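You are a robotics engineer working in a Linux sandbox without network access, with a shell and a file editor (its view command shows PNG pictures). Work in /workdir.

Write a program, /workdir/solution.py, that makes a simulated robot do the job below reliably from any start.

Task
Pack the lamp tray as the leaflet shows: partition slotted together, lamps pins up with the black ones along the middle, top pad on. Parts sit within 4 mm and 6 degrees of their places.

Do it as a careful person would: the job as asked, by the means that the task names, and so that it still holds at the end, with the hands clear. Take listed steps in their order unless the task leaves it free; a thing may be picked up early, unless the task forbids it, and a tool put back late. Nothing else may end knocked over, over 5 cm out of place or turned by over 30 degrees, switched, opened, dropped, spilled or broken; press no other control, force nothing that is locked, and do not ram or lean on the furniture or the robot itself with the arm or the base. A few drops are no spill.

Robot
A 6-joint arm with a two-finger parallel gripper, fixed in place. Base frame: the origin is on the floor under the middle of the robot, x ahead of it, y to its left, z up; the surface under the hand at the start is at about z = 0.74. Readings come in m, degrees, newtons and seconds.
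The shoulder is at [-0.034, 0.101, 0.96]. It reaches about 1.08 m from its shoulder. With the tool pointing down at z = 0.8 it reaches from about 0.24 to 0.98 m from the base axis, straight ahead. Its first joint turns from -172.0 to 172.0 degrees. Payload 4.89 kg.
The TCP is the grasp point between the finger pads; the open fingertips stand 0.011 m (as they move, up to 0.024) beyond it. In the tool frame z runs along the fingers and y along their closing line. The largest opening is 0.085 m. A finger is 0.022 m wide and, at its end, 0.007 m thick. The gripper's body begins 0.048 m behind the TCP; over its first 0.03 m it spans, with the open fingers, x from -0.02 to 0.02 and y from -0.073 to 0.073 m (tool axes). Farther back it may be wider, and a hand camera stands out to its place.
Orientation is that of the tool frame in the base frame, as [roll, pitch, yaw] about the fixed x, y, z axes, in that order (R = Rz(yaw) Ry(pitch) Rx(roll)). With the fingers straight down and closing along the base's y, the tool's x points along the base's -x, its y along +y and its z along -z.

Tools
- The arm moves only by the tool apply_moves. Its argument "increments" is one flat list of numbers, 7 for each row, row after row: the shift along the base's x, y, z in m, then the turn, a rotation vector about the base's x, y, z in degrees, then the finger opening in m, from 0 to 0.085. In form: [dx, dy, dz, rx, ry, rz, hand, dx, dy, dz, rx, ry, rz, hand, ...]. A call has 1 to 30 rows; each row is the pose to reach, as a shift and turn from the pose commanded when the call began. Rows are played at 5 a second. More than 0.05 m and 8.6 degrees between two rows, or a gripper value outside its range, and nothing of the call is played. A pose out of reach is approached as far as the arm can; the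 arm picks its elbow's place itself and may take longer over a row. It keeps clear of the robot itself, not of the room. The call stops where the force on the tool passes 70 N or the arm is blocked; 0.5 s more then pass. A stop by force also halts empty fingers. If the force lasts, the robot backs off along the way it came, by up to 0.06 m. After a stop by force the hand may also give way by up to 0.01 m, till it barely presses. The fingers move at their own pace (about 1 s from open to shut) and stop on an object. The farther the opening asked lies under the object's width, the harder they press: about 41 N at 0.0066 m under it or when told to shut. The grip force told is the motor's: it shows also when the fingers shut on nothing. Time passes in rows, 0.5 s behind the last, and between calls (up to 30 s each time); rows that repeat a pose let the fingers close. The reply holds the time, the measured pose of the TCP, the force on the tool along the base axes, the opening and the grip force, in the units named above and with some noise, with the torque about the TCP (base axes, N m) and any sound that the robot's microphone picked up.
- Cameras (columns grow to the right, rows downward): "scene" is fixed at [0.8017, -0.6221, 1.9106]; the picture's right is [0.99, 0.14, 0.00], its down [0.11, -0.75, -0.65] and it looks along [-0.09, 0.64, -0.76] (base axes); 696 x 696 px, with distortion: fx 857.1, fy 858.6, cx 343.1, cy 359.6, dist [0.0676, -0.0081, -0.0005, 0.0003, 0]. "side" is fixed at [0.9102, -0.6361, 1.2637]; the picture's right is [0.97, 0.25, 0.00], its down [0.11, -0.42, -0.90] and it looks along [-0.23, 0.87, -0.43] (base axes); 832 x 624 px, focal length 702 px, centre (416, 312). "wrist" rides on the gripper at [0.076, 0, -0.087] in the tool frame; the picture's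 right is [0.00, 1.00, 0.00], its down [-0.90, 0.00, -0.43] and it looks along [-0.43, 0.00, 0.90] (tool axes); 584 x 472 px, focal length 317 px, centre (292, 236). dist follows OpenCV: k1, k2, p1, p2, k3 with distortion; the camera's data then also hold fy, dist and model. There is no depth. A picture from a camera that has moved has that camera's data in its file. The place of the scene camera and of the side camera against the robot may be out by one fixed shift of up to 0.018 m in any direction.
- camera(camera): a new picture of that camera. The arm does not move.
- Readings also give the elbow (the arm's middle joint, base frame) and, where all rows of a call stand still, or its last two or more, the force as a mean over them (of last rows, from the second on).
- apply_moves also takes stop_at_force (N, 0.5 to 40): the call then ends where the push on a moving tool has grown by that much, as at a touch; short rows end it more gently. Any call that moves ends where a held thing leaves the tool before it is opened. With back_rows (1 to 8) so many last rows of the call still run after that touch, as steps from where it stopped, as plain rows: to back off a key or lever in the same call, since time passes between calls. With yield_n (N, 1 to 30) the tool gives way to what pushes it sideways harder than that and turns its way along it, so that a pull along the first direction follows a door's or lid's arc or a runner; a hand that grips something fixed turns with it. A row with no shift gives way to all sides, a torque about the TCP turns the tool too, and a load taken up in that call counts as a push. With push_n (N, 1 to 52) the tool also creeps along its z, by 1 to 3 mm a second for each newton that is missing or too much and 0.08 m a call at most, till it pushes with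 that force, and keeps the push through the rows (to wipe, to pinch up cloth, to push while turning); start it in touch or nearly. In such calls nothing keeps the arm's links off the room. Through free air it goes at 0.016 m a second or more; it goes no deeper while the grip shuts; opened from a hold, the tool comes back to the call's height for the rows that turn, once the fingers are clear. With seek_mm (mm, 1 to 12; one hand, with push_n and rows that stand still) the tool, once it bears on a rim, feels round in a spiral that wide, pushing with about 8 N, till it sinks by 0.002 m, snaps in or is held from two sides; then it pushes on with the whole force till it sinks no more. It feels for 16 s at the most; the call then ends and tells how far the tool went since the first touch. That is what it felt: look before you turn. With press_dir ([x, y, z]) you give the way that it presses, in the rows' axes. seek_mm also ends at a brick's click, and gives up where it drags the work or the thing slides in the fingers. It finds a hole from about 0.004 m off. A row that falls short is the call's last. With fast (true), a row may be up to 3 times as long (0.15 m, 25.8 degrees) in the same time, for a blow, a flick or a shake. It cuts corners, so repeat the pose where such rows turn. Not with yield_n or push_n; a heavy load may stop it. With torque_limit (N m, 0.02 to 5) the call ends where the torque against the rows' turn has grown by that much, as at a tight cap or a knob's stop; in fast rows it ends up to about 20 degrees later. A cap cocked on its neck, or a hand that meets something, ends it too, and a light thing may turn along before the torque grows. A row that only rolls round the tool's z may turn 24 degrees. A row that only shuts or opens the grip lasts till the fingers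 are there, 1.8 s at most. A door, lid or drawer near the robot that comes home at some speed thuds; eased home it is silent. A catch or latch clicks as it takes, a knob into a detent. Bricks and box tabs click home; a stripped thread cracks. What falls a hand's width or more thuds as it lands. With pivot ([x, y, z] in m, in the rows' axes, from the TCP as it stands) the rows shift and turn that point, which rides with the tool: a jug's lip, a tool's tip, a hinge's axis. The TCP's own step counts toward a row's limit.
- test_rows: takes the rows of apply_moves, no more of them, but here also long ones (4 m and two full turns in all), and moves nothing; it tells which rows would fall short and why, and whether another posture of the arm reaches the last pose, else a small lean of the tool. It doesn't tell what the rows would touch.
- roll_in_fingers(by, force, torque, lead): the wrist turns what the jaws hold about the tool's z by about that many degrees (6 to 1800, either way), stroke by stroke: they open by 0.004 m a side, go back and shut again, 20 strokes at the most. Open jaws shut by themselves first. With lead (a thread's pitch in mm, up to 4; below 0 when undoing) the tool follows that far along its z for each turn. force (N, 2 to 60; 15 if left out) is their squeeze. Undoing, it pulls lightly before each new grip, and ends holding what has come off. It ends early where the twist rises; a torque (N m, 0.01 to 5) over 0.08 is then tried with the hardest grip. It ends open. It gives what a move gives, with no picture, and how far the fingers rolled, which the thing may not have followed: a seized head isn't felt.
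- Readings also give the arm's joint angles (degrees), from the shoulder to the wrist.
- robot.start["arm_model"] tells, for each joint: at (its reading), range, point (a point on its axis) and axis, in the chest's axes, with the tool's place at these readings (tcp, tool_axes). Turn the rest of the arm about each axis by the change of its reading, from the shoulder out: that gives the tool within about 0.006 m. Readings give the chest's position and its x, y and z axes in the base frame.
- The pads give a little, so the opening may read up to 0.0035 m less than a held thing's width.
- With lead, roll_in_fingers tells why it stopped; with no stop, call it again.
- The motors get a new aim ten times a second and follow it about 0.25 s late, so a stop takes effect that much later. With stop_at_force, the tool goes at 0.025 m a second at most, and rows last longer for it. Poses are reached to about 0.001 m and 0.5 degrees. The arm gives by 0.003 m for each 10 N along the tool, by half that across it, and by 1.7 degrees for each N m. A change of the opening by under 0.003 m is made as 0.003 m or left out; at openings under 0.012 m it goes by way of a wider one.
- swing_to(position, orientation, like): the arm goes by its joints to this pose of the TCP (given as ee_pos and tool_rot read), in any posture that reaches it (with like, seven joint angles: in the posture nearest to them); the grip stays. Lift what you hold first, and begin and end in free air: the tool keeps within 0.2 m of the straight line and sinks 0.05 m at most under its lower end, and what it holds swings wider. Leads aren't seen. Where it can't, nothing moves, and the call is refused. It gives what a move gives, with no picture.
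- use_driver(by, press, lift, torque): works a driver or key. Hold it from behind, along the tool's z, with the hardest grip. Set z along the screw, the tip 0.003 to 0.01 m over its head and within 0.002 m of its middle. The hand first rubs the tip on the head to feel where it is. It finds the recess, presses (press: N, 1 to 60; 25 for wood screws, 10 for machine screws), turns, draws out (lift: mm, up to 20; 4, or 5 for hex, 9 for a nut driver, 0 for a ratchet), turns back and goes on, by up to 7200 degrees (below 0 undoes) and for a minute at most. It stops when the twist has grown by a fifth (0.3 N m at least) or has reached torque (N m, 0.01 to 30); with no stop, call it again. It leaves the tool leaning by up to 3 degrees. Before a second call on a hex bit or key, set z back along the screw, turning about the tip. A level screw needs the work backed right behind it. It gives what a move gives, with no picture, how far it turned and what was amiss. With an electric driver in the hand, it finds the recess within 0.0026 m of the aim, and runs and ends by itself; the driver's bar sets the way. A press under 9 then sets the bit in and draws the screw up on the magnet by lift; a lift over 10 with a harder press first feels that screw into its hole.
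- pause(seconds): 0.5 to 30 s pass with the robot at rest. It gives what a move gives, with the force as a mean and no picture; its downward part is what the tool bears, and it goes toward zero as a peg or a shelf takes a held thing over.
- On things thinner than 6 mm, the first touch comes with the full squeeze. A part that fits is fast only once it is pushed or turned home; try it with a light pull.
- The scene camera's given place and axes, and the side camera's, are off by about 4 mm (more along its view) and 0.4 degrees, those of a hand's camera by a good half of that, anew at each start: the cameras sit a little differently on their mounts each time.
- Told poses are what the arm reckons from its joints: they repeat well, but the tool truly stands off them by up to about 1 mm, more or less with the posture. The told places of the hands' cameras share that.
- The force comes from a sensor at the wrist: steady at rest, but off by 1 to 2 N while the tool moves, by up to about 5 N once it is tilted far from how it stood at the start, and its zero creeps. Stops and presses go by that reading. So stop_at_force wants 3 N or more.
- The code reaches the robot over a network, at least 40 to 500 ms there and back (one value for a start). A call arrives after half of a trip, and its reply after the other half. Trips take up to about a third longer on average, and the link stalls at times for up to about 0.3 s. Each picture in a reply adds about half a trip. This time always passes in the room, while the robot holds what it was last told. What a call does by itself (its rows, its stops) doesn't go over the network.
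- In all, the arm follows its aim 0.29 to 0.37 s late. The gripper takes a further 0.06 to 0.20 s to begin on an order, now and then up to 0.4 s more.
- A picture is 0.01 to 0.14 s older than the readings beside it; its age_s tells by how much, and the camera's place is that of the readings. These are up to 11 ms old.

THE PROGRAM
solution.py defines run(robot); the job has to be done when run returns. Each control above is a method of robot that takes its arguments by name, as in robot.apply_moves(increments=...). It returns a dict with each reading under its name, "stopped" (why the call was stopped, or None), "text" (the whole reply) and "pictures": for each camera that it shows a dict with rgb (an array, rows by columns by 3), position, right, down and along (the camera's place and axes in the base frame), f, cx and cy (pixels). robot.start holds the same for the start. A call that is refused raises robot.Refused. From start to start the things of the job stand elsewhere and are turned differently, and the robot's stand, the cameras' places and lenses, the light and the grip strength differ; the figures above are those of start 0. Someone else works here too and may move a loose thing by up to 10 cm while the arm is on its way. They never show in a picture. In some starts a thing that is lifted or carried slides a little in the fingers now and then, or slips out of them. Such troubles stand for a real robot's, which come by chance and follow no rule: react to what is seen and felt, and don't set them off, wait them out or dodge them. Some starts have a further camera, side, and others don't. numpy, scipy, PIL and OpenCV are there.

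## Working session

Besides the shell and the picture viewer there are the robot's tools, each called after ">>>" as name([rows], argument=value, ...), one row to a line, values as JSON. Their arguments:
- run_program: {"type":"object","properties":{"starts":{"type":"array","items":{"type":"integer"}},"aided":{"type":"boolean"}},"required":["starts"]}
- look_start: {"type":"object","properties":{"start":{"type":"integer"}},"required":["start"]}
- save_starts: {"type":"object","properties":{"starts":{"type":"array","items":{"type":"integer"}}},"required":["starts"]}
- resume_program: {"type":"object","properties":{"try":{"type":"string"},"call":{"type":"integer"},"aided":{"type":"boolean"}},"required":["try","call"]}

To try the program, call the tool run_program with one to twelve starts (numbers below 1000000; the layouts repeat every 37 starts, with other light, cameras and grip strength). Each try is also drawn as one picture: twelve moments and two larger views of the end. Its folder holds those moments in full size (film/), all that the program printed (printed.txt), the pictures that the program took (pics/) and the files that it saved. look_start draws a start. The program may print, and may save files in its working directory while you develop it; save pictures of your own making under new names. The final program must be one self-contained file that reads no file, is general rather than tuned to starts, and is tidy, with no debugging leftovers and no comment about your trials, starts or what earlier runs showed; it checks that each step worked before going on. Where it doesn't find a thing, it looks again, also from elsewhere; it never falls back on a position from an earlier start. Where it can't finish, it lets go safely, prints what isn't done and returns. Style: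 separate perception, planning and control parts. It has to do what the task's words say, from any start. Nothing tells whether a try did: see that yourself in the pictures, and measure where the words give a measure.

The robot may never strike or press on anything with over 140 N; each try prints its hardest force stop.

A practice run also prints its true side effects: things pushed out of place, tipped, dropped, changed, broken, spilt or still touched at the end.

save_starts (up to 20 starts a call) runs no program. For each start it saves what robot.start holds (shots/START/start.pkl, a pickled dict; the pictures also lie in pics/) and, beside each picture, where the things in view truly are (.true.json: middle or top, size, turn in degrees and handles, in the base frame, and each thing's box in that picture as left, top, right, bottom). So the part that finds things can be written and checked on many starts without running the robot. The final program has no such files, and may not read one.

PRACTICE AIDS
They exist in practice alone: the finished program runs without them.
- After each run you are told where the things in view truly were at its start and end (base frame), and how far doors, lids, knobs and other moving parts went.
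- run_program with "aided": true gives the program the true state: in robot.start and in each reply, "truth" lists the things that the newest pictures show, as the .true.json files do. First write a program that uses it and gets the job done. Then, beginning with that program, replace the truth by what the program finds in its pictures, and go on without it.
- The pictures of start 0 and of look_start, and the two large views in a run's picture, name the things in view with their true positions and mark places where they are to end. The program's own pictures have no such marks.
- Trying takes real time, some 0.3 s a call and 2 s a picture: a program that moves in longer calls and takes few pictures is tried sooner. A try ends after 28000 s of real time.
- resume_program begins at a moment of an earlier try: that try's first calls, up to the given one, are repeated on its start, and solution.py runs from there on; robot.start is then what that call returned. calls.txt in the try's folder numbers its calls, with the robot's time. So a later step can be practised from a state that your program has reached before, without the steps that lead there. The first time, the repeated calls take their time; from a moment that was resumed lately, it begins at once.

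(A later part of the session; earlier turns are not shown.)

```bash
cd /workdir && cat src/b_perception.py | sed -n 330,622p
```

```text
    """Fit a pose to pictures along the free axes (0-2 shifts, 3-5 turns) of its own or a frame."""
    free, frame = list(free), pose if frame is None else frame
    in_frame = inverse(frame) @ pose
    scale = np.repeat(sigmas, 3)[free]
    values = np.zeros(len(free))

    def posed(values):
        step = np.zeros(6)
        step[free] = values
        return frame @ nudge(step) @ in_frame

    def misses(values):
        moved = posed(values)
        return np.concatenate([found.misses(view.project(place(moved, found.points)))
                               for view, found in zip(views, matches)])

    for reach in reaches:
        matches = [match_edges(view, shape, posed(values), reach, hiders) for view in views]
        weights = np.concatenate([found.weights for found in matches])
        if np.count_nonzero(weights) < 12:
            return Fit(pose)
        values, covariance = solve(lambda v: misses(v) * weights, scale, values, reach / 4)
    support = np.mean((np.abs(misses(values)) < 0.9) & (weights > 0.1))
    spread = max(np.sqrt(covariance[k, k]) for k, axis in enumerate(free) if axis < 3)
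    return Fit(posed(values), float(support), float(spread))


def calibrate(views, tray, mount):
    """Find the hand camera's true mount and the tray's pose from several views of the tray."""
    sigmas = np.r_[[0.004] * 3, [0.3] * 3, 0.02, 0.02, 0.001, 5.0]
    values = np.zeros(10)

    def unpack(values):
        return mount @ nudge(values[:6]), tray @ nudge(np.r_[values[6:9], 0, 0, values[9]])

    def misses(values):
        new_mount, new_tray = unpack(values)
        return [m.misses(view.project(place(new_tray, m.points), view.tool @ new_mount))
                for view, m in zip(views, matches)]

    for reach in (12, 8, 5, 3, 2, 2):
        new_mount, new_tray = unpack(values)
        for view in views:
            view.pose = view.tool @ new_mount
        matches = [match_edges(view, TRAY, new_tray, reach) for view in views]
        weights = np.concatenate([m.weights for m in matches])
        values, _ = solve(lambda v: np.concatenate(misses(v)) * weights, sigmas, values, reach / 4)
    support = min(np.mean((np.abs(miss) < 0.9) & (m.weights > 0.1)) if len(miss) else 0.0
                  for miss, m in zip(misses(values), matches))
    return (*unpack(values), float(support))


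def find_pins(view, lamp, pose, reach=0.003):
    """A lamp's pose from the round edges of its pin heads, and how clearly they stand out."""
    step, half = 0.00025, 64
    ticks = step * np.arange(-half, half + 1)
    xs, ys = np.meshgrid(ticks, ticks)
    pixels = view.project(place(pose, np.dstack([xs, ys, np.full_like(xs, lamp.HEIGHT)])))
    light = np.log(np.abs(view.sample("colour", pixels, cv2.INTER_CUBIC).mean(-1)) + 25)
    down, right = np.gradient(cv2.GaussianBlur(light, (0, 0), 1.2), 1000 * step)
    slope = right + 1j * down
    edges = np.exp(2j * np.angle(slope)) * np.abs(slope) / (np.abs(slope) + 0.1)
    spokes = (xs + 1j * ys)[half - 16:half + 17, half - 16:half + 17]
    rim = np.exp(-0.5 * ((np.abs(spokes) - lamp.PIN_RADIUS) / 0.0003) ** 2)
    head = np.exp(2j * np.angle(spokes)) * rim / rim.sum()
    spots = np.float32(cv2.filter2D(edges.real, -1, head.real) + cv2.filter2D(edges.imag, -1, head.imag))

    def best_of(xs, ys, yaws):
        grid = np.array(np.meshgrid(xs, ys, yaws)).reshape(3, -1)
        spoke = lamp.PIN_OFFSET * np.array([np.cos(np.radians(grid[2])), np.sin(np.radians(grid[2]))])
        first, second = (map_coordinates(spots, half + (grid[:2] + side * spoke)[::-1] / step)
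                         for side in (1, -1))
        scores = (first + second) / 2 - 0.3 * np.abs(first - second)
        return *grid[:, scores.argmax()], float(scores.max())

    shifts, fine = np.arange(-reach, reach, step), np.linspace(-1, 1, 17)
    x, y, yaw, _ = best_of(shifts, shifts, range(0, 180, 3))
    x, y, yaw, strength = best_of(x + step * fine, y + step * fine, yaw + 3 * fine)
    return pose @ upright((x, y, 0), yaw), strength


def find_top_edge(view, strip, seat):
    """The pose of a strip in its slots, from where its grey or blue face ends, and how clearly."""
    side = np.sign(place(inverse(seat), view.eye)[1]) * strip.THICKNESS / 2
    edge = patch((-0.42 * strip.length, 0.42 * strip.length), (side, side), strip.HEIGHT, 0.002)
    options = [seat @ shift(z=rise) @ turn(Y * pitch)
               for rise in np.arange(-0.003, 0.026, 0.0005) for pitch in np.arange(-5, 5.1, 0.25)]
    points = np.array([place(option, edge) for option in options])
    above, below = (tints(view.at("colour", points + height * Z) + 30)[0] for height in (0.0014, -0.0014))
    contrast = (above - below) * view.at("clear", points)
    best = contrast.mean(1).argmax()
    return options[best], float(np.mean(contrast[best] > 0.05))


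# ---- finding the things -----------------------------------------------------------------

def refit_tray(view, pose, hiders):
    """The tray near a pose; its walls show several parallel edges, so several starts are tried."""
    def attempt(x, y, reaches=(4, 3, 2)):
        return fit_shape([view], TRAY, pose @ shift(x, y), ON_BENCH, reaches, hiders, (0.003, 2.0))

    near = attempt(0, 0)
    if near.support > 0.93:
        return near
    others = [attempt(x, y) for x, y in ((0.0035, 0), (-0.0035, 0), (0, 0.003), (0, -0.003))]
    best = max([*others, attempt(0, 0, (12, 8, 5, 3, 2))], key=lambda fit: fit.support)
    return best if best.support > near.support + 0.04 else near


def locate_tray(view, bench_z, centre, radius, contents, seeds):
    """The tray anywhere in an area; its contents, given in its frame, look much like its walls."""
    def attempt(pose):
        inside = [Thing(thing.shape, pose @ thing.pose) for thing in contents]
        return fit_shape([view], TRAY, pose, (0, 1, 2, 5), (12, 8, 5, 3, 2), inside, (0.005, 5))

    offsets = list(itertools.product((0, -0.012, 0.012, -0.024, 0.024), (0, -0.01, 0.01)))
    seeds = [*seeds, *poses(scan_tray(view, bench_z, centre, radius))]
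    fits = [attempt(pose @ shift(*offset)) for pose in seeds for offset in offsets[:15 if contents else 1]]
    return max(fits, key=lambda fit: fit.support * fit.good(0, 0.003), default=Fit(np.eye(4)))


def spot_free_places(view, bench_z, centre, radius):
    """Places with nothing but bare bench around them."""
    probes = [("bench", np.vstack([disc(0.025, 0), disc(0.045, 0)]), 1.0)]
    return poses(scan(view, probes, bench_z, centre, radius, 0.006, [0], 30, 0.04, 0.93))


def spot_racks(view, bench_z, centre, radius, others, strips):
    """Likely places of the rack by the strips that stand in it, best first."""
    seeds = [pose for pose in poses(scan_clutter(view, bench_z, centre, radius))
             if all(distance(pose, other) > 0.14 for other in others)]
    found = [hit for seed in seeds[:5] for hit in
             scan_strips(view, strips, bench_z + RACK.FLOOR, origin(seed), 0.05, range(0, 360, 2))]
    return [pose @ shift(z=-RACK.FLOOR) for pose in poses(sorted(found, key=lambda hit: -hit[1]))]


def spot_lamps(view, lamp, bench_z, centre, radius, hiders=()):
    """Upright lamps of one colour whose outlines fit a close picture."""
    fits = [fit_shape([view], lamp, pose, (0, 1), (9, 5, 3, 2), hiders)
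            for pose, score in scan_lamps(view, lamp.colour, bench_z, centre, radius) if score > 0.5]
    return [fit.pose for fit in fits if fit.good(0.6, 0.001)]


def fit_strip(view, strip, pose, hiders, reach=0.015):
    """Fit a standing strip: sideways by its top edges, then lengthwise by its ends and slots."""
    pose = fit_shape([view], strip, pose, (1, 5), (6, 4, 2), hiders).pose
    offsets = np.arange(-reach, reach, 0.0002)
    points = np.zeros((len(strip.marks), len(offsets), 3))
    points[..., 0], points[..., 2] = strip.marks[:, None] + offsets, strip.HEIGHT
    before, after = (view.at("colour", place(pose, points + side * 0.0006 * X)) for side in (-1, 1))
    steps = np.sqrt(np.linalg.norm(before - after, axis=2) * view.at("clear", place(pose, points)))
    pose = pose @ shift(offsets[steps.sum(0).argmax()])
    return fit_shape([view], strip, pose, ON_BENCH, (2, 2), hiders)


def face_matches(view, strip, pose):
    """Short strips are blue and long ones are not; a strip seen edge on passes."""
    eye = place(inverse(pose), view.eye)
    if abs(eye[1]) < 0.3 * eye[2]:
        return True
    side = np.sign(eye[1]) * strip.THICKNESS / 2
    blue = view.share("blue", place(pose, patch((-0.07, 0.07), (side, side), strip.HEIGHT - 0.008)))
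    return blue is None or (blue > 0.4) == (strip is SHORT_STRIP)


def check_rack(view, pose, racked):
    """The strips that stand in a rack at this pose, and how well the picture bears each out."""
    strips = [Thing(strip, pose @ shift(0, y, RACK.FLOOR)) for strip, y in racked]
    fits = [fit_strip(view, strip.shape, strip.pose, [other for other in strips if other is not strip])
            for strip in strips]
    return strips, [fit.support * face_matches(view, strip.shape, fit.pose)
                    for strip, fit in zip(strips, fits)]


def fit_packed_pad(view, seat, hiders):
    """The pad in or on the tray; the rim looks much like its edge, so several heights are tried."""
    fits = [fit_shape([view], PAD, raised_seat, ANY_WAY, reaches, hiders, (0.004, 2.0))
            for raised_seat in (seat, seat @ shift(z=0.007), seat @ shift(z=0.014))
            for reaches in ((3, 2, 2), (8, 5, 3, 2))]
    return max(fits, key=lambda fit: fit.support)


# ---- parts that have gone astray ---------------------------------------------------------

class Evidence:
    """Where a picture shows a colour that no known thing accounts for, and what hides the rest."""

    STEP, GRAZING = 3, 0.1

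    def __init__(self, view, shape, things):
        self.view, colour = view, shape.colour
        height, width = view.clear.shape
        pixels = np.dstack(np.meshgrid(np.arange(width), np.arange(height)))[1::self.STEP, 1::self.STEP]
        rays = unit(np.dstack([(pixels - view.centre) / view.focal, np.ones(pixels.shape[:2])]))
        depth = np.full(pixels.shape[:2], 2.0)
        coloured = np.uint8(cv2.blur(view.layer(colour), (7, 7)) > -0.1)
        open_to_view = 1.0 - np.float32(cv2.morphologyEx(coloured, cv2.MORPH_OPEN, np.ones((91, 91))))
        for thing in things:
            camera = inverse(thing.pose) @ view.pose
            for limits in thing.shape.boxes * (thing.shape is not RACK):
                depth = np.minimum(depth, entry(limits, origin(camera), place(camera, rays)))
            if thing.shape.colour == colour or thing.shape is LEAFLET:
                for solid in thing.shape.solids:
                    view.blot(open_to_view, place(thing.pose, solid), 3)
        depth = cv2.resize(depth.astype(np.float32), (width, height), interpolation=cv2.INTER_NEAREST)
        halo = np.ones((3, 3) if isinstance(shape, Strip) else (1, 1))
        shown = cv2.dilate(view.layer(colour), halo) * open_to_view
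        self.image = np.dstack([cv2.GaussianBlur(shown, (0, 0), 1.4), depth])

    def at(self, points):
        """From 1 (of that colour) to -1 (not so); 0 where the picture cannot tell."""
        pixels = self.view.project(points).astype(np.float32)
        found = sample(self.image, pixels, cv2.INTER_NEAREST)
        return found[..., 0] * (np.linalg.norm(points - self.view.eye, axis=-1) < found[..., 1] + 0.004)

    def score(self, skin, frames):
        """For many poses, the area of a skin that is borne out, less the area that is not."""
        turns, shifts = frames[:, :3, :3].transpose(0, 2, 1), frames[:, None, :3, 3]
        points, normals = skin[:, :3] @ turns + shifts, skin[:, 3:6] @ turns
        rays = self.view.eye - points
        ranges = np.linalg.norm(rays, axis=-1)
        facing = np.maximum((normals * rays).sum(-1) / ranges - self.GRAZING, 0) / ranges ** 2
        found = self.at(points)
        return (facing * skin[:, 6] * np.where(skin[:, 6] > 0, found, np.maximum(found, 0))).sum(1)


def random_steps(rng, count, shifts, turns):
    steps = np.tile(np.eye(4), (count, 1, 1))
    size = 0.1 ** rng.random((count, 1))
    steps[:, :3, 3] = rng.normal(size=(count, 3)) * size * shifts
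    steps[:, :3, :3] = Rotation.from_rotvec(rng.normal(size=(count, 3)) * size * turns, True).as_matrix()
    return steps


def search_poses(evidence, shape, centre, radius):
    """Poses in any attitude that best explain the evidence: many guesses, each climbing uphill."""
    rng = np.random.default_rng(0)
    extent = np.ptp(shape.hull, axis=0)
    middle = shift(z=shape.HEIGHT / 2)

    def score(frames):
        frames = frames @ inverse(middle)
        lowest = (frames[:, 2, :3] @ shape.skin[:, :3].T).min(1) + frames[:, 2, 3]
        return sum(each.score(shape.skin, frames) for each in evidence) - 5 * np.maximum(centre[2] - lowest, 0)

    points = centre + rng.uniform((-radius, -radius, 0.005), (radius, radius, 0.09), (400, 400, 3))
    votes = sum(each.at(points) for each in evidence) + 0.7 * rng.random((400, 400))
    points = points.reshape(-1, 3)[np.argsort(-votes.ravel())[:3000]].repeat(4, axis=0)
    angles = rng.normal(size=(len(points), 3)) * (1000, *shape.TUMBLE)
    frames = np.tile(np.eye(4), (len(points), 1, 1))
    frames[:, :3, 3], frames[:, :3, :3] = points, Rotation.from_euler("ZYX", angles, True).as_matrix()
    scores = score(frames)
    for keep in np.geomspace(200, 12, 30).astype(int):
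        frames = frames[np.argsort(-scores)]
        kinds = np.round(np.c_[frames[:, :3, 3] / 0.02, 1.2 * frames[:, :3, 2]])
        firsts = np.unique(kinds, axis=0, return_index=True)[1]
        frames = frames[np.sort(firsts)[:keep]]
        brood, pace = 2000 // len(frames), np.sqrt(keep / 200)
        steps = random_steps(rng, len(frames) * brood, pace * (0.008 + 0.08 * extent),
                             pace * 1.5 / (extent.sum() - extent))
        steps[::brood] = np.eye(4)
        children = frames.repeat(brood, axis=0) @ steps
        merits = score(children).reshape(-1, brood)
        frames, scores = children[brood * np.arange(len(frames)) + merits.argmax(1)], merits.max(1)
    return list(frames @ inverse(middle))


def spot_standing_strips(view, strip, centre, radius):
    """Places where the top edge of a strip may show, on the bench or on the rack."""
    return [pose for foot in (0.0, RACK.FLOOR, RACK.HEIGHT) for pose in
            poses(scan_strips(view, [(strip, 0.0)], centre[2] + foot, centre, radius, range(0, 180, 2)))]


def locate_stray(views, shape, things, centre, radius, seeds=()):
    """The fit of a part in any attitude near a place on the bench, or None if nothing shows there."""
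    evidence = [Evidence(view, shape, things) for view in views]
    if isinstance(shape, Strip):
        seeds = [*seeds, *(pose for view in views[-2:]
                           for pose in spot_standing_strips(view, shape, centre, radius))]

    def best_of(guesses):
        fits = [fit_shape(views, shape.contour, pose, ANY_WAY, (6, 4, 3, 2, 2), things, (0.003, 3.0))
                for pose in guesses]
        frames = np.array([fit.pose for fit in fits])
        scores = np.mean([each.score(shape.skin, frames) for each in evidence], axis=0)
        return max(zip(fits, scores), key=lambda pair: pair[0].support ** 3 * pair[1])

    fit, score = best_of([*search_poses(evidence, shape, centre, radius), *seeds])
    if score > 0.002 and isinstance(shape, Strip):
        fit, score = best_of(fit.pose @ shift(x) for x in np.linspace(-0.07, 0.07, 15))
        fit, score = best_of([fit.pose, fit.pose @ shift(z=shape.HEIGHT) @ turn(X * 180)])
    say("stray", shape.name, len(views), 0, fit, score * 1000)
    return fit if score > 0.002 else None
```

```bash
cd /workdir && ls runs/023_start900300 && grep -n -E "INJECT|SLIPPED|RESCUE|ROOM|DRAG|SEARCH|SOUND|AGAIN|REGRIP|STOP|Stopped" runs/023_start900300/printed.txt | cut -c1-230 | head -60
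```

```text
calls.txt
film
film.png
log.pkl
pics
printed.txt
solution.py
37:STOP call 59 stopped in row 4: the force on the tool changed by as much as was asked; the commanded pos [0.7224, 0.213, 0.786] [0.4, 0.0, 0.6] [-0.01, 0.05, 0.01] 0.0029
87:    INJECT white lamp 4 [0.66607748 0.2232458  0.89253654]
88:    SLIPPED white lamp 125 195 [642.9 179.0 831.4 | 0.0 -0.0 87.3]
96:    AGAIN white lamp
137:    INJECT white lamp 2 [0.59009422 0.29555274 0.8915751 ]
138:    SLIPPED white lamp 96 326 [543.4 310.2 829.5 | -0.0 0.0 43.4]
143:    AGAIN white lamp
182:    INJECT black lamp 3 [0.55897217 0.26481021 0.89224231]
183:    SLIPPED black lamp 124 293 [491.5 282.2 830.3 | 0.0 -0.0 9.2]
192:    AGAIN black lamp
225:    AGAIN white lamp
242:    INJECT white lamp 13 [0.6632868  0.22625577 0.89479481]
243:SOUND call 414 .2499, 0.0359, 1.3389]
248:    SLIPPED white lamp 295 112 [626.6 251.2 833.5 | 0.0 -0.0 -24.0]
256:    AGAIN white lamp
264:STOP call 436 stopped in row 4: the force on the tool changed by as much as was asked; the commanded pos [0.6826, 0.2122, 0.8101] [0.3, -0.1, 1.4] [0.05, 0.01, 0.01] 0.022
339:    SEARCH white lamp
492:Stopped: a white lamp was not found. Not packed: white lamp, top pad.
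494:SUMMARY packed 16 events ['INJECT white lamp', 'SLIPPED white lamp 125 195', 'AGAIN white lamp', 'INJECT white lamp', 'SLIPPED white lamp 96 326', 'AGAIN white lamp', 'INJECT black lamp', 'SLIPPED black lamp 124 293', 'AGAIN b
```

```bash
cd /workdir && sed -n 200,300p runs/023_start900300/printed.txt | cut -c1-250
```

```text
    lowered 0.0010 (-0.5000 -0.6000 0.7000) (0.0800 -0.0300 0.0100)
PIC 81 call 346 wrist t 714.3
    tray [-0.3 -0.1 0.0 | 0.0 0.0 0.1] 0.9171 0.0001
    packed black lamp [-1.1 -0.0 0.0 | 0.0 0.0 -0.4] 0.7917
PIC 82 call 348 wrist t 718.1
    lamp [627.5 565.7 739.4 | 0.0 0.0 0.0] [626.6 565.3 739.4 | 0.0 0.0 16.9] 0.5671
PIC 83 call 350 wrist t 721.3
    above [0.2 0.0 0.0 | 0.0 0.0 0.0] 0.7701 0.0001
    gripped 0.0223
PIC 84 call 358 wrist t 738.1
    tray [0.4 -0.1 0.0 | 0.0 0.0 -0.1] 0.9944 0.0001
    lowered 0.0005 (0.1000 -0.2000 -0.2000) (0.0200 0.0100 0.0200)
PIC 85 call 367 wrist t 755.5
    tray [-0.3 -0.1 0.0 | 0.0 0.0 0.1] 0.9947 0.0000
    packed black lamp [-0.2 -1.0 0.0 | 0.0 0.0 1.1] 0.8063
PIC 86 call 369 wrist t 759.5
    lamp [561.8 495.6 739.4 | 0.0 0.0 0.0] [561.6 495.5 739.4 | 0.0 0.0 123.8] 0.7558
PIC 87 call 371 wrist t 763.8
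    above [-0.4 -0.1 0.0 | 0.0 0.0 -0.0] 0.9886 0.0001
    gripped 0.0000
    NOPICK white lamp
PIC 88 call 379 wrist t 779.6
PIC 89 call 381 wrist t 784.2
PIC 90 call 383 wrist t 788.8
    stray white lamp 3 0 Fit([737.4 526.9 838.1 | 52.2 -60.4 93.2] 0.29 0.29mm) 0.2834
    AGAIN white lamp
PIC 91 call 385 wrist t 798.0
    lamp [481.1 460.8 739.4 | 0.0 0.0 0.0] [480.9 460.6 739.4 | 0.0 0.0 122.6] 0.7599
PIC 92 call 387 wrist t 802.5
    above [-0.5 -0.4 0.0 | 0.0 0.0 0.0] 1.0000 0.0001
    gripped 0.0220
PIC 93 call 394 wrist t 816.0
    tray [0.0 0.2 0.0 | 0.0 0.0 -0.0] 0.9184 0.0001
    lowered 0.0007 (0.4000 -0.5000 0.4000) (0.0800 0.0800 0.0200)
PIC 94 call 403 wrist t 833.8
    tray [0.1 0.2 0.0 | 0.0 0.0 -0.0] 0.8765 0.0000
    packed white lamp [-0.8 -0.1 0.0 | 0.0 0.0 -0.8] 0.5752
PIC 95 call 405 wrist t 837.1
    lamp [394.7 407.7 739.4 | 0.0 0.0 0.0] [394.4 407.4 739.4 | 0.0 0.0 62.6] 0.5326
PIC 96 call 407 wrist t 840.6
    above [0.6 -0.2 0.0 | 0.0 0.0 -0.0] 0.9773 0.0001
    gripped 0.0223
    INJECT white lamp 13 [0.6632868  0.22625577 0.89479481]
SOUND call 414 .2499, 0.0359, 1.3389]
joints allow a turn about the tool's z of: [120.0, -220.0]
chest position: [0.0002, -0.0, 0.96]
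chest axes: [[1.0, 0.0, 0.0], [0.0, 1.0, 0.0], [0.0, 0.0, 1.0]]
heard: thud, thud
    SLIPPED white lamp 295 112 [626.6 251.2 833.5 | 0.0 -0.0 -24.0]
PIC 97 call 416 wrist t 860.0
    tray [0.1 -0.6 0.0 | 0.0 0.0 -0.1] 0.8910 0.0001
PIC 98 call 418 wrist t 864.6
    tray [0.0 0.4 0.0 | 0.0 0.0 0.2] 0.7607 0.0001
PIC 99 call 420 wrist t 869.4
    tray [-0.0 0.1 0.0 | 0.0 0.0 -0.1] 0.7891 0.0001
    stray white lamp 3 0 Fit([470.9 137.4 844.5 | 27.2 92.1 -12.3] 0.13 1.43mm) 6.6186
    AGAIN white lamp
PIC 100 call 422 wrist t 878.1
    lamp [536.9 580.3 739.4 | 0.0 0.0 0.0] [536.8 580.3 739.4 | 0.0 0.0 123.0] 0.7656
PIC 101 call 424 wrist t 882.4
    above [-0.4 -0.2 0.0 | 0.0 0.0 0.0] 0.9886 0.0001
    gripped 0.0220
PIC 102 call 432 wrist t 899.4
    tray [0.1 -0.1 0.0 | 0.0 0.0 0.0] 0.9542 0.0000
STOP call 436 stopped in row 4: the force on the tool changed by as much as was asked; the commanded pos [0.6826, 0.2122, 0.8101] [0.3, -0.1, 1.4] [0.05, 0.01, 0.01] 0.022
    lowered 0.0048 (0.6000 -0.6000 1.3000) (0.0800 0.0300 0.0200)
    SHORT 5
PIC 103 call 442 wrist t 918.1
    tray [-0.2 0.0 0.0 | 0.0 0.0 -0.0] 0.8906 0.0000
    packed white lamp [-0.0 -0.7 0.0 | 0.0 0.0 177.0] 0.5745
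PIC 104 call 444 wrist t 922.3
    lamp [654.8 698.9 739.4 | 0.0 0.0 0.0] [654.7 698.6 739.4 | 0.0 0.0 72.8] 0.3792
PIC 105 call 446 wrist t 924.0
    lamp [654.8 698.7 739.4 | 0.0 0.0 0.0] [654.5 698.5 739.4 | 0.0 0.0 72.8] 0.3314
PIC 106 call 448 wrist t 927.6
    lamp [654.3 698.7 739.4 | 0.0 0.0 0.0] [654.8 698.1 739.4 | 0.0 0.0 70.9] 0.3317
PIC 107 call 451 wrist t 933.7
    lamp [655.3 698.1 739.4 | 0.0 0.0 0.0] [654.7 698.8 739.4 | 0.0 0.0 74.6] 0.4693
PIC 108 call 453 wrist t 937.6
    above [-0.7 0.6 0.0 | 0.0 0.0 0.0] 0.8824 0.0001
    gripped 0.0220
PIC 109 call 461 wrist t 955.4
    tray [0.4 -0.3 0.0 | 0.0 0.0 0.0] 0.6404 0.0000
    lowered 0.0003 (0.5000 -1.0000 0.5000) (0.1700 0.0500 0.0000)
PIC 110 call 473 wrist t 980.6
    tray [-0.8 -0.5 0.0 | 0.0 0.0 0.1] 0.6108 0.0001
    packed white lamp [-1.1 -0.0 0.0 | 0.0 0.0 -0.8] 0.4837
PIC 111 call 475 scene t 984.1
PIC 112 call 477 wrist t 987.0
PIC 113 call 479 wrist t 989.6
PIC 114 call 481 wrist t 992.2
PIC 115 call 483 wrist t 996.6
PIC 116 call 485 wrist t 999.0
PIC 117 call 487 wrist t 1002.6
PIC 118 call 489 wrist t 1005.2
PIC 119 call 491 wrist t 1007.7
PIC 120 call 493 wrist t 1012.1
PIC 121 call 495 wrist t 1014.5
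PIC 122 call 497 wrist t 1019.2
PIC 123 call 499 wrist t 1021.8
PIC 124 call 501 wrist t 1024.4
```

View /workdir/runs/023_start900300/film.png

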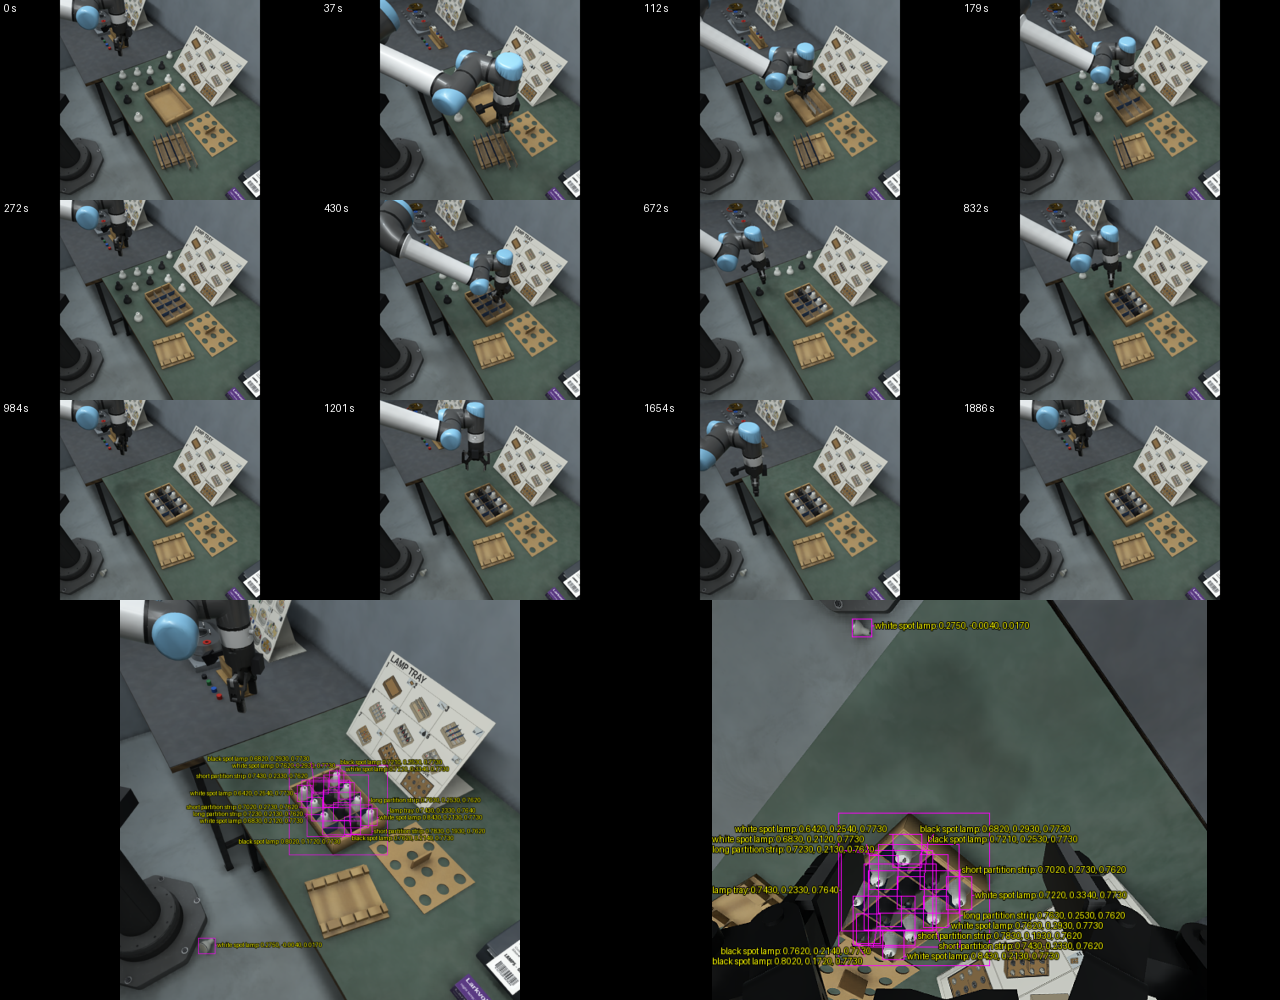

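```bash
cd /workdir && for d in runs/00[5-9]_* runs/010_* runs/018_*; do grep -H -E "^    (SLIPPED|SHORT|PUTBACK|NOPICK|GONE)" $d/printed.txt | cut -c1-130; done; echo; grep -n -E "INJECT|SLIPPED|RESCUE|ROOM|DRAG|SEARCH|AGAIN|REGRIP|STOP|Stopped" runs/023_start900301/printed.txt | cut -c1-200 | head -40
```

```text
runs/008_start1/printed.txt:    SHORT 5
runs/008_start6/printed.txt:    SHORT 3
runs/008_start6/printed.txt:    SLIPPED black lamp [734.8 542.4 877.5 | 64.2 168.1 0.4]
runs/009_start2/printed.txt:    SLIPPED black lamp [453.7 246.4 827.9 | 52.5 -172.1 -0.3]
runs/009_start29/printed.txt:    SHORT 6
runs/009_start4/printed.txt:    SLIPPED long strip [964.8 -62.5 866.0 | -78.3 -162.1 0.0]
runs/009_start4/printed.txt:    SLIPPED short strip [883.7 -125.2 865.9 | -78.7 -161.8 -0.2]
runs/009_start4/printed.txt:    SHORT 39
runs/009_start4/printed.txt:    SLIPPED white lamp [706.0 166.0 883.6 | 5.8 -179.9 -0.2]
runs/009_start4/printed.txt:    SHORT 7
runs/009_start6/printed.txt:    SLIPPED long strip [935.7 -127.4 866.7 | 74.4 163.7 0.0]
runs/009_start7/printed.txt:    SLIPPED white lamp [783.0 150.5 885.1 | -7.8 179.5 0.3]
runs/009_start7/printed.txt:    SHORT 3
runs/010_start43/printed.txt:    SLIPPED long strip 30 345 [962.3 -105.0 817.5 | 74.0 164.0 0.3]
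runs/010_start48/printed.txt:    SLIPPED short strip 30 360 [792.6 -33.4 816.8 | -77.4 -162.2 -0.2]
runs/010_start48/printed.txt:    SLIPPED short strip 29 360 [793.4 -33.7 815.8 | -77.9 -162.2 -0.2]
runs/010_start48/printed.txt:    SLIPPED white lamp 76 230 [559.4 179.2 876.2 | 10.5 -179.4 -0.4]
runs/010_start49/printed.txt:    SHORT 4
runs/010_start51/printed.txt:    NOPICK white lamp
runs/010_start51/printed.txt:    SHORT 17
runs/010_start51/printed.txt:    SHORT 16
runs/010_start51/printed.txt:    SHORT 16
runs/010_start51/printed.txt:    SHORT 16
runs/010_start52/printed.txt:    SHORT 5
runs/010_start52/printed.txt:    SLIPPED white lamp 25 344 [405.1 262.7 824.9 | 74.7 -163.5 -0.7]
runs/010_start52/printed.txt:    SHORT 5
runs/010_start56/printed.txt:    SHORT 7
runs/010_start56/printed.txt:    SHORT 6
runs/010_start56/printed.txt:    SHORT 7
runs/010_start56/printed.txt:    SHORT 7
runs/010_start56/printed.txt:    SHORT 6
runs/010_start56/printed.txt:    SHORT 6
runs/010_start56/printed.txt:    PUTBACK top pad
runs/010_start56/printed.txt:    SHORT 7
runs/018_start58/printed.txt:    SHORT 6
runs/018_start58/printed.txt:    SLIPPED white lamp 24 398 [564.9 357.7 763.0 | -0.0 0.0 6.0]
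runs/018_start59/printed.txt:    SHORT 9
runs/018_start60/printed.txt:    SHORT 13
runs/018_start61/printed.txt:    SHORT 3
runs/018_start61/printed.txt:    SHORT 4
runs/018_start62/printed.txt:    SHORT 4
runs/018_start62/printed.txt:    SHORT 10
runs/018_start62/printed.txt:    SLIPPED black lamp 124 227 [670.1 398.4 831.3 | 0.1 0.0 50.7]
runs/018_start62/printed.txt:    SLIPPED black lamp 67 296 [455.4 250.2 807.5 | -0.0 -0.0 75.0]
runs/018_start62/printed.txt:    SHORT 4
runs/018_start62/printed.txt:    SHORT 7
runs/018_start65/printed.txt:    SHORT 4
runs/018_start66/printed.txt:    SLIPPED long strip 57 290 [960.0 -8.3 805.0 | -0.0 0.0 -41.0]
runs/018_start66/printed.txt:    SHORT 4
runs/018_start66/printed.txt:    SHORT 7
runs/018_start67/printed.txt:    SHORT 9
runs/018_start67/printed.txt:    NOPICK white lamp
runs/018_start67/printed.txt:    SHORT 4

73:STOP call 127 stopped in row 20: the force on the tool changed by as much as was asked; the commanded po [0.858, 0.125, 0.7971] [-0.4, -0.8, -0.1] [0.09, -0.06, -0.02] 0.0028
97:    INJECT white lamp 2 [0.78703057 0.25883881 0.89437393]
98:    SLIPPED white lamp 99 142 [742.6 292.9 831.6 | -0.1 -0.1 160.3]
106:    AGAIN white lamp
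145:    INJECT black lamp 3 [0.7318026  0.19488914 0.89542622]
146:    SLIPPED black lamp 122 132 [690.8 143.2 832.8 | 0.0 0.0 153.1]
154:    AGAIN black lamp
193:    INJECT black lamp 8 [0.86183899 0.2493207  0.89602459]
194:    SLIPPED black lamp 239 222 [853.4 307.8 832.7 | -2.5 0.5 94.7]
202:    AGAIN black lamp
210:STOP call 352 stopped in row 4: the force on the tool changed by as much as was asked; the commanded pos [0.8787, 0.1054, 0.8088] [0.9, -0.9, 0.6] [0.11, 0.08, 0.02] 0.022
242:    INJECT white lamp 11 [0.777063   0.15678667 0.89491736]
243:    SLIPPED white lamp 318 146 [756.0 211.2 834.1 | 0.1 0.1 -13.8]
258:    DRAG white lamp [740.0 157.7 826.6 | -35.4 140.3 11.5] [0.03233578 0.01339392 0.        ]
259:STOP call 424 stopped in row 17: the force on the tool changed by as much as was asked; the commanded po [0.7407, 0.1569, 0.853] [0.6, 0.9, 0.5] [-0.13, 0.05, -0.1] 0.0
274:    DRAG white lamp [764.3 165.6 825.4 | 26.3 178.1 0.0] [-0.01339392  0.03233578  0.        ]
275:STOP call 442 stopped in row 17: the force on the tool changed by as much as was asked; the commanded po [0.7651, 0.1656, 0.8516] [0.4, -0.7, 0.8] [0.05, 0.04, 0.0] 0.0
290:    DRAG white lamp [766.3 165.4 825.7 | 20.7 -178.8 -0.0] [2.1431319e-18 3.5000000e-02 0.0000000e+00]
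291:STOP call 459 stopped in row 17: the force on the tool changed by as much as was asked; the commanded po [0.7675, 0.1658, 0.8518] [1.1, -0.4, 1.1] [0.03, 0.17, 0.01] 0.0
306:    DRAG white lamp [761.5 167.0 828.7 | -60.6 151.3 9.6] [-0.01339392  0.03233578  0.        ]
307:STOP call 476 stopped in row 19: the force on the tool changed by as much as was asked; the commanded po [0.7622, 0.1669, 0.8507] [0.5, -0.7, 0.1] [0.09, 0.06, 0.01] 0.0
308:    AGAIN white lamp
374:    SEARCH white lamp
389:    DRAG white lamp [757.6 186.0 828.7 | 104.1 134.6 -10.9] [ 0.01339392 -0.03233578  0.        ]
390:STOP call 632 stopped in row 18: the force on the tool changed by as much as was asked; the commanded po [0.7576, 0.1864, 0.8531] [0.9, -0.1, 1.2] [0.01, 0.17, -0.02] 0.0
405:    DRAG white lamp [771.5 160.6 823.4 | 19.9 -178.9 -0.0] [ 0.03233578 -0.01339392  0.        ]
406:STOP call 649 stopped in row 17: the force on the tool changed by as much as was asked; the commanded po [0.7721, 0.1609, 0.8513] [0.2, -0.5, 1.5] [0.05, 0.03, -0.03] 0.0
421:    DRAG white lamp [779.9 153.5 826.9 | 18.9 -179.0 -0.0] [-0.02474874  0.02474874  0.        ]
422:STOP call 666 stopped in row 18: the force on the tool changed by as much as was asked; the commanded po [0.7801, 0.1537, 0.8483] [0.9, 0.0, 0.6] [0.0, 0.13, -0.02] 0.0
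437:    DRAG white lamp [772.7 158.1 825.0 | 27.4 177.9 0.0] [0.035 0.    0.   ]
438:STOP call 683 stopped in row 17: the force on the tool changed by as much as was asked; the commanded po [0.7725, 0.1578, 0.8513] [0.8, 0.0, 1.3] [-0.02, 0.12, 0.0] 0.0
460:    DRAG white lamp [779.0 153.3 826.0 | 18.9 -179.0 -0.0] [-0.02474874  0.02474874  0.        ]
461:STOP call 706 stopped in row 19: the force on the tool changed by as much as was asked; the commanded po [0.779, 0.1539, 0.8463] [1.0, -0.4, 0.0] [0.05, 0.16, -0.03] 0.0
476:    DRAG white lamp [773.0 157.5 827.2 | 27.5 177.9 0.0] [0.035 0.    0.   ]
477:STOP call 723 stopped in row 18: the force on the tool changed by as much as was asked; the commanded po [0.7726, 0.1574, 0.8504] [0.4, 0.2, 1.3] [-0.05, 0.06, -0.01] 0.0
492:    DRAG white lamp [781.4 151.6 826.4 | 73.4 164.3 0.0] [ 0.03233578 -0.01339392  0.        ]
493:STOP call 740 stopped in row 19: the force on the tool changed by as much as was asked; the commanded po [0.782, 0.1516, 0.8453] [1.0, 0.5, 0.5] [-0.09, 0.14, -0.01] 0.0
508:    DRAG white lamp [782.7 145.8 825.7 | 17.9 -179.1 -0.0] [0.03233578 0.01339392 0.        ]
509:STOP call 757 stopped in row 20: the force on the tool changed by as much as was asked; the commanded po [0.7826, 0.1455, 0.8434] [0.8, -0.3, 0.6] [0.05, 0.12, 0.0] 0.0
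549:    DRAG white lamp [775.6 145.8 828.1 | -16.3 161.3 2.6] [0.035 0.    0.   ]
```

```bash
cd /workdir && grep -n -E "DOUBT|SHIFT|packed black|PUTBACK|SHORT|STOP" runs/023_start900103/printed.txt | cut -c1-200 | tail -50; cat dev/multi.py | head -50
```

```text
35:    SHIFT 1 [52.8 -42.3 0.0 | 0.0 0.0 -7.1]
41:    PUTBACK long strip
42:STOP call 62 stopped in row 16: the force on the tool changed by as much as was asked; the commanded po [0.9377, -0.085, 0.7974] [0.1, 0.2, -0.1] [-0.02, 0.0, 0.0] 0.003
71:STOP call 115 stopped in row 5: the held thing left the tool; the commanded pose is now the measured one [0.8705, -0.0342, 0.8761] [-0.1, -0.3, 0.9] [0.08, -0.02, 0.01] 0.0
84:STOP call 144 stopped in row 10: the force on the tool changed by as much as was asked; the commanded po [0.8674, -0.0495, 0.8174] [1.3, 0.6, 1.0] [-0.11, 0.1, -0.02] 0.0033
99:STOP call 176 stopped in row 4: the force on the tool changed by as much as was asked; the commanded pos [0.7925, 0.1958, 0.7879] [0.7, 0.2, 1.0] [0.0, 0.08, 0.02] 0.003
101:    SHORT 5
123:    SHIFT 4 [31.1 -68.3 0.0 | 0.0 0.0 -8.5]
129:    PUTBACK short strip
228:    packed black lamp [0.1 -0.4 0.0 | 0.0 0.0 -0.0] 0.8081
234:STOP call 409 stopped in row 7: the held thing left the tool; the commanded pose is now the measured one [0.619, 0.1561, 0.8296] [1.0, 0.5, -0.6] [-0.06, 0.13, 0.0] 0.0
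258:    packed black lamp [-0.2 -0.1 0.0 | 0.0 0.0 0.7] 0.8145
269:    packed black lamp [0.2 -1.3 0.0 | 0.0 0.0 0.7] 0.7700
275:    SHIFT 12 [-66.0 2.6 0.0 | 0.0 0.0 10.6]
281:    PUTBACK black lamp
282:STOP call 488 stopped in row 18: the force on the tool changed by as much as was asked; the commanded po [0.7063, 0.6654, 0.8049] [0.7, 0.8, 0.4] [-0.11, 0.03, 0.0] 0.0218
335:    packed black lamp [-0.8 -1.1 0.0 | 0.0 0.0 -1.5] 0.5065
341:STOP call 565 stopped in row 1: the held thing left the tool; the commanded pose is now the measured one [0.5517, 0.3448, 0.8316] [0.6, 0.9, 0.3] [-0.12, 0.06, -0.01] 0.0
402:    packed black lamp [0.4 -0.3 0.0 | 0.0 0.0 1.1] 0.7920
403:    packed black lamp [-0.2 -0.1 0.0 | 0.0 0.0 0.8] 0.8302
406:    packed black lamp [0.0 -1.3 0.0 | 0.0 0.0 0.4] 0.8003
407:    packed black lamp [-0.9 -1.4 0.0 | 0.0 0.0 175.9] 0.8307
416:    DOUBT black lamp
419:    packed black lamp [-0.9 -1.4 0.0 | 0.0 0.0 175.9] 0.8160
422:    packed black lamp [-0.9 -1.4 0.0 | 0.0 0.0 175.9] 0.8239
425:    packed black lamp [-0.6 -1.4 0.0 | 0.0 0.0 177.0] 0.6973
434:    SHIFT 17 [-4.4 -42.5 0.0 | 0.0 0.0 2.4]
437:STOP call 694 stopped in row 19: the force on the tool changed by as much as was asked; the commanded po [0.7531, 0.1641, 0.8448] [0.2, 1.4, 0.5] [-0.17, -0.01, -0.07] 0.0059
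441:STOP call 700 stopped in row 18: the force on the tool changed by as much as was asked; the commanded po [0.7525, 0.164, 0.8448] [0.9, 0.3, 1.2] [0.0, 0.11, -0.01] 0.0059
443:    SHORT 22
446:STOP call 707 stopped in row 19: the force on the tool changed by as much as was asked; the commanded po [0.7522, 0.1637, 0.8447] [0.7, 0.4, 1.1] [-0.03, 0.06, -0.02] 0.0059
450:STOP call 713 stopped in row 18: the force on the tool changed by as much as was asked; the commanded po [0.7528, 0.1634, 0.8447] [0.3, 0.4, 1.1] [-0.06, 0.02, -0.03] 0.0059
452:    SHORT 22
455:STOP call 721 stopped in row 18: the force on the tool changed by as much as was asked; the commanded po [0.7528, 0.1637, 0.845] [0.9, 0.6, 1.2] [-0.07, 0.08, -0.03] 0.0059
459:STOP call 728 stopped in row 18: the force on the tool changed by as much as was asked; the commanded po [0.7525, 0.1638, 0.8448] [1.0, 0.6, 1.8] [-0.09, 0.12, -0.03] 0.0059
461:    SHORT 22
462:    PUTBACK top pad
478:    packed black lamp [0.4 -0.3 0.0 | 0.0 0.0 0.8] 0.7981
479:    packed black lamp [-0.1 -0.0 0.0 | 0.0 0.0 0.8] 0.8338
482:    packed black lamp [0.1 -1.2 0.0 | 0.0 0.0 0.4] 0.7998
483:    packed black lamp [-0.9 -1.4 0.0 | 0.0 0.0 175.9] 0.8350
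492:    DOUBT black lamp
495:    packed black lamp [-0.9 -1.4 0.0 | 0.0 0.0 175.9] 0.8160
498:    packed black lamp [-0.9 -1.4 0.0 | 0.0 0.0 175.9] 0.8237
501:    packed black lamp [-0.6 -1.5 0.0 | 0.0 0.0 177.0] 0.7031
523:SUMMARY packed 18 events ['SHIFT 1', 'LOSTTRAY', 'PUTBACK long strip', 'STEADY 0.0030', 'REGRIP long strip', 'SLIPPED short strip 95 305', 'REGRIP short strip', 'SCOOP short strip', 'STEADY 0.0030
import sys
from tools import *
ims=[];lab=[];ov='o' in sys.argv
for a in sys.argv[1:]:
    if a=='o': continue
    n,st,idx=a.split('/');L=Log(int(n),st)
    for i in map(int,idx.split(',')):
        v=L.view(i);im=canvas(v)
        if ov:
            for t in L.things(i):
                if len(t.shape.edges) or isinstance(t.shape,Lamp): draw(im,v,t.shape,t.pose)
            c=L.cargo(i)
            if c and v.tool is not None: draw(im,v,c.shape,v.tool@c.pose,(0,255,255))
        if im.shape[0]!=472: im=cv2.resize(im,(int(im.shape[1]*472/im.shape[0]),472))
        ims.append(im);lab.append(f'{n}/{st}/{i}')
mont(ims,'/workdir/v/a.png',3 if len(ims)<10 else 4,1 if len(ims)<10 else .75,labels=lab)
```

```bash
cd /workdir && sed -n 240,262p runs/023_start900301/printed.txt | cut -c1-200; cd dev && python3 multi.py 23/900301/99,100,101,102,103,104
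```

```text
    above [0.6 -0.0 0.0 | 0.0 0.0 -0.0] 0.9773 0.0001
    gripped 0.0224
    INJECT white lamp 11 [0.777063   0.15678667 0.89491736]
    SLIPPED white lamp 318 146 [756.0 211.2 834.1 | 0.1 0.1 -13.8]
PIC 91 call 412 wrist t 849.4
    tray [0.4 0.0 0.0 | 0.0 0.0 0.0] 0.9893 0.0001
PIC 92 call 414 wrist t 854.0
    tray [-0.2 -0.4 0.0 | 0.0 0.0 0.1] 0.8794 0.0000
PIC 93 call 416 wrist t 859.0
    tray [0.0 0.0 0.0 | 0.0 0.0 -0.0] 0.9940 0.0000
    stray white lamp 3 0 Fit([739.6 173.3 807.8 | 74.5 88.0 6.6] 0.75 0.11mm) 8.2001
PIC 94 call 418 wrist t 867.4
    tray [0.4 0.3 0.0 | 0.0 0.0 -0.0] 1.0000 0.0001
PIC 95 call 420 wrist t 872.4
    tray [-0.5 -0.4 0.0 | 0.0 0.0 0.1] 0.9439 0.0000
PIC 96 call 422 wrist t 877.3
    tray [-0.1 0.3 0.0 | 0.0 0.0 0.0] 0.9804 0.0000
    stray white lamp 6 0 Fit([739.9 173.1 808.1 | 137.6 -48.8 78.2] 0.68 0.06mm) 8.8896
    DRAG white lamp [740.0 157.7 826.6 | -35.4 140.3 11.5] [0.03233578 0.01339392 0.        ]
STOP call 424 stopped in row 17: the force on the tool changed by as much as was asked; the commanded po [0.7407, 0.1569, 0.853] [0.6, 0.9, 0.5] [-0.13, 0.05, -0.1] 0.0
PIC 97 call 430 wrist t 912.4
    tray [0.4 0.2 0.0 | 0.0 0.0 -0.1] 0.9948 0.0000
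PIC 98 call 432 wrist t 917.0
```

```bash
cd /workdir/dev && python3 multi.py 23/900301/91,92,93,94,95,96
```

```text
(no output)
```

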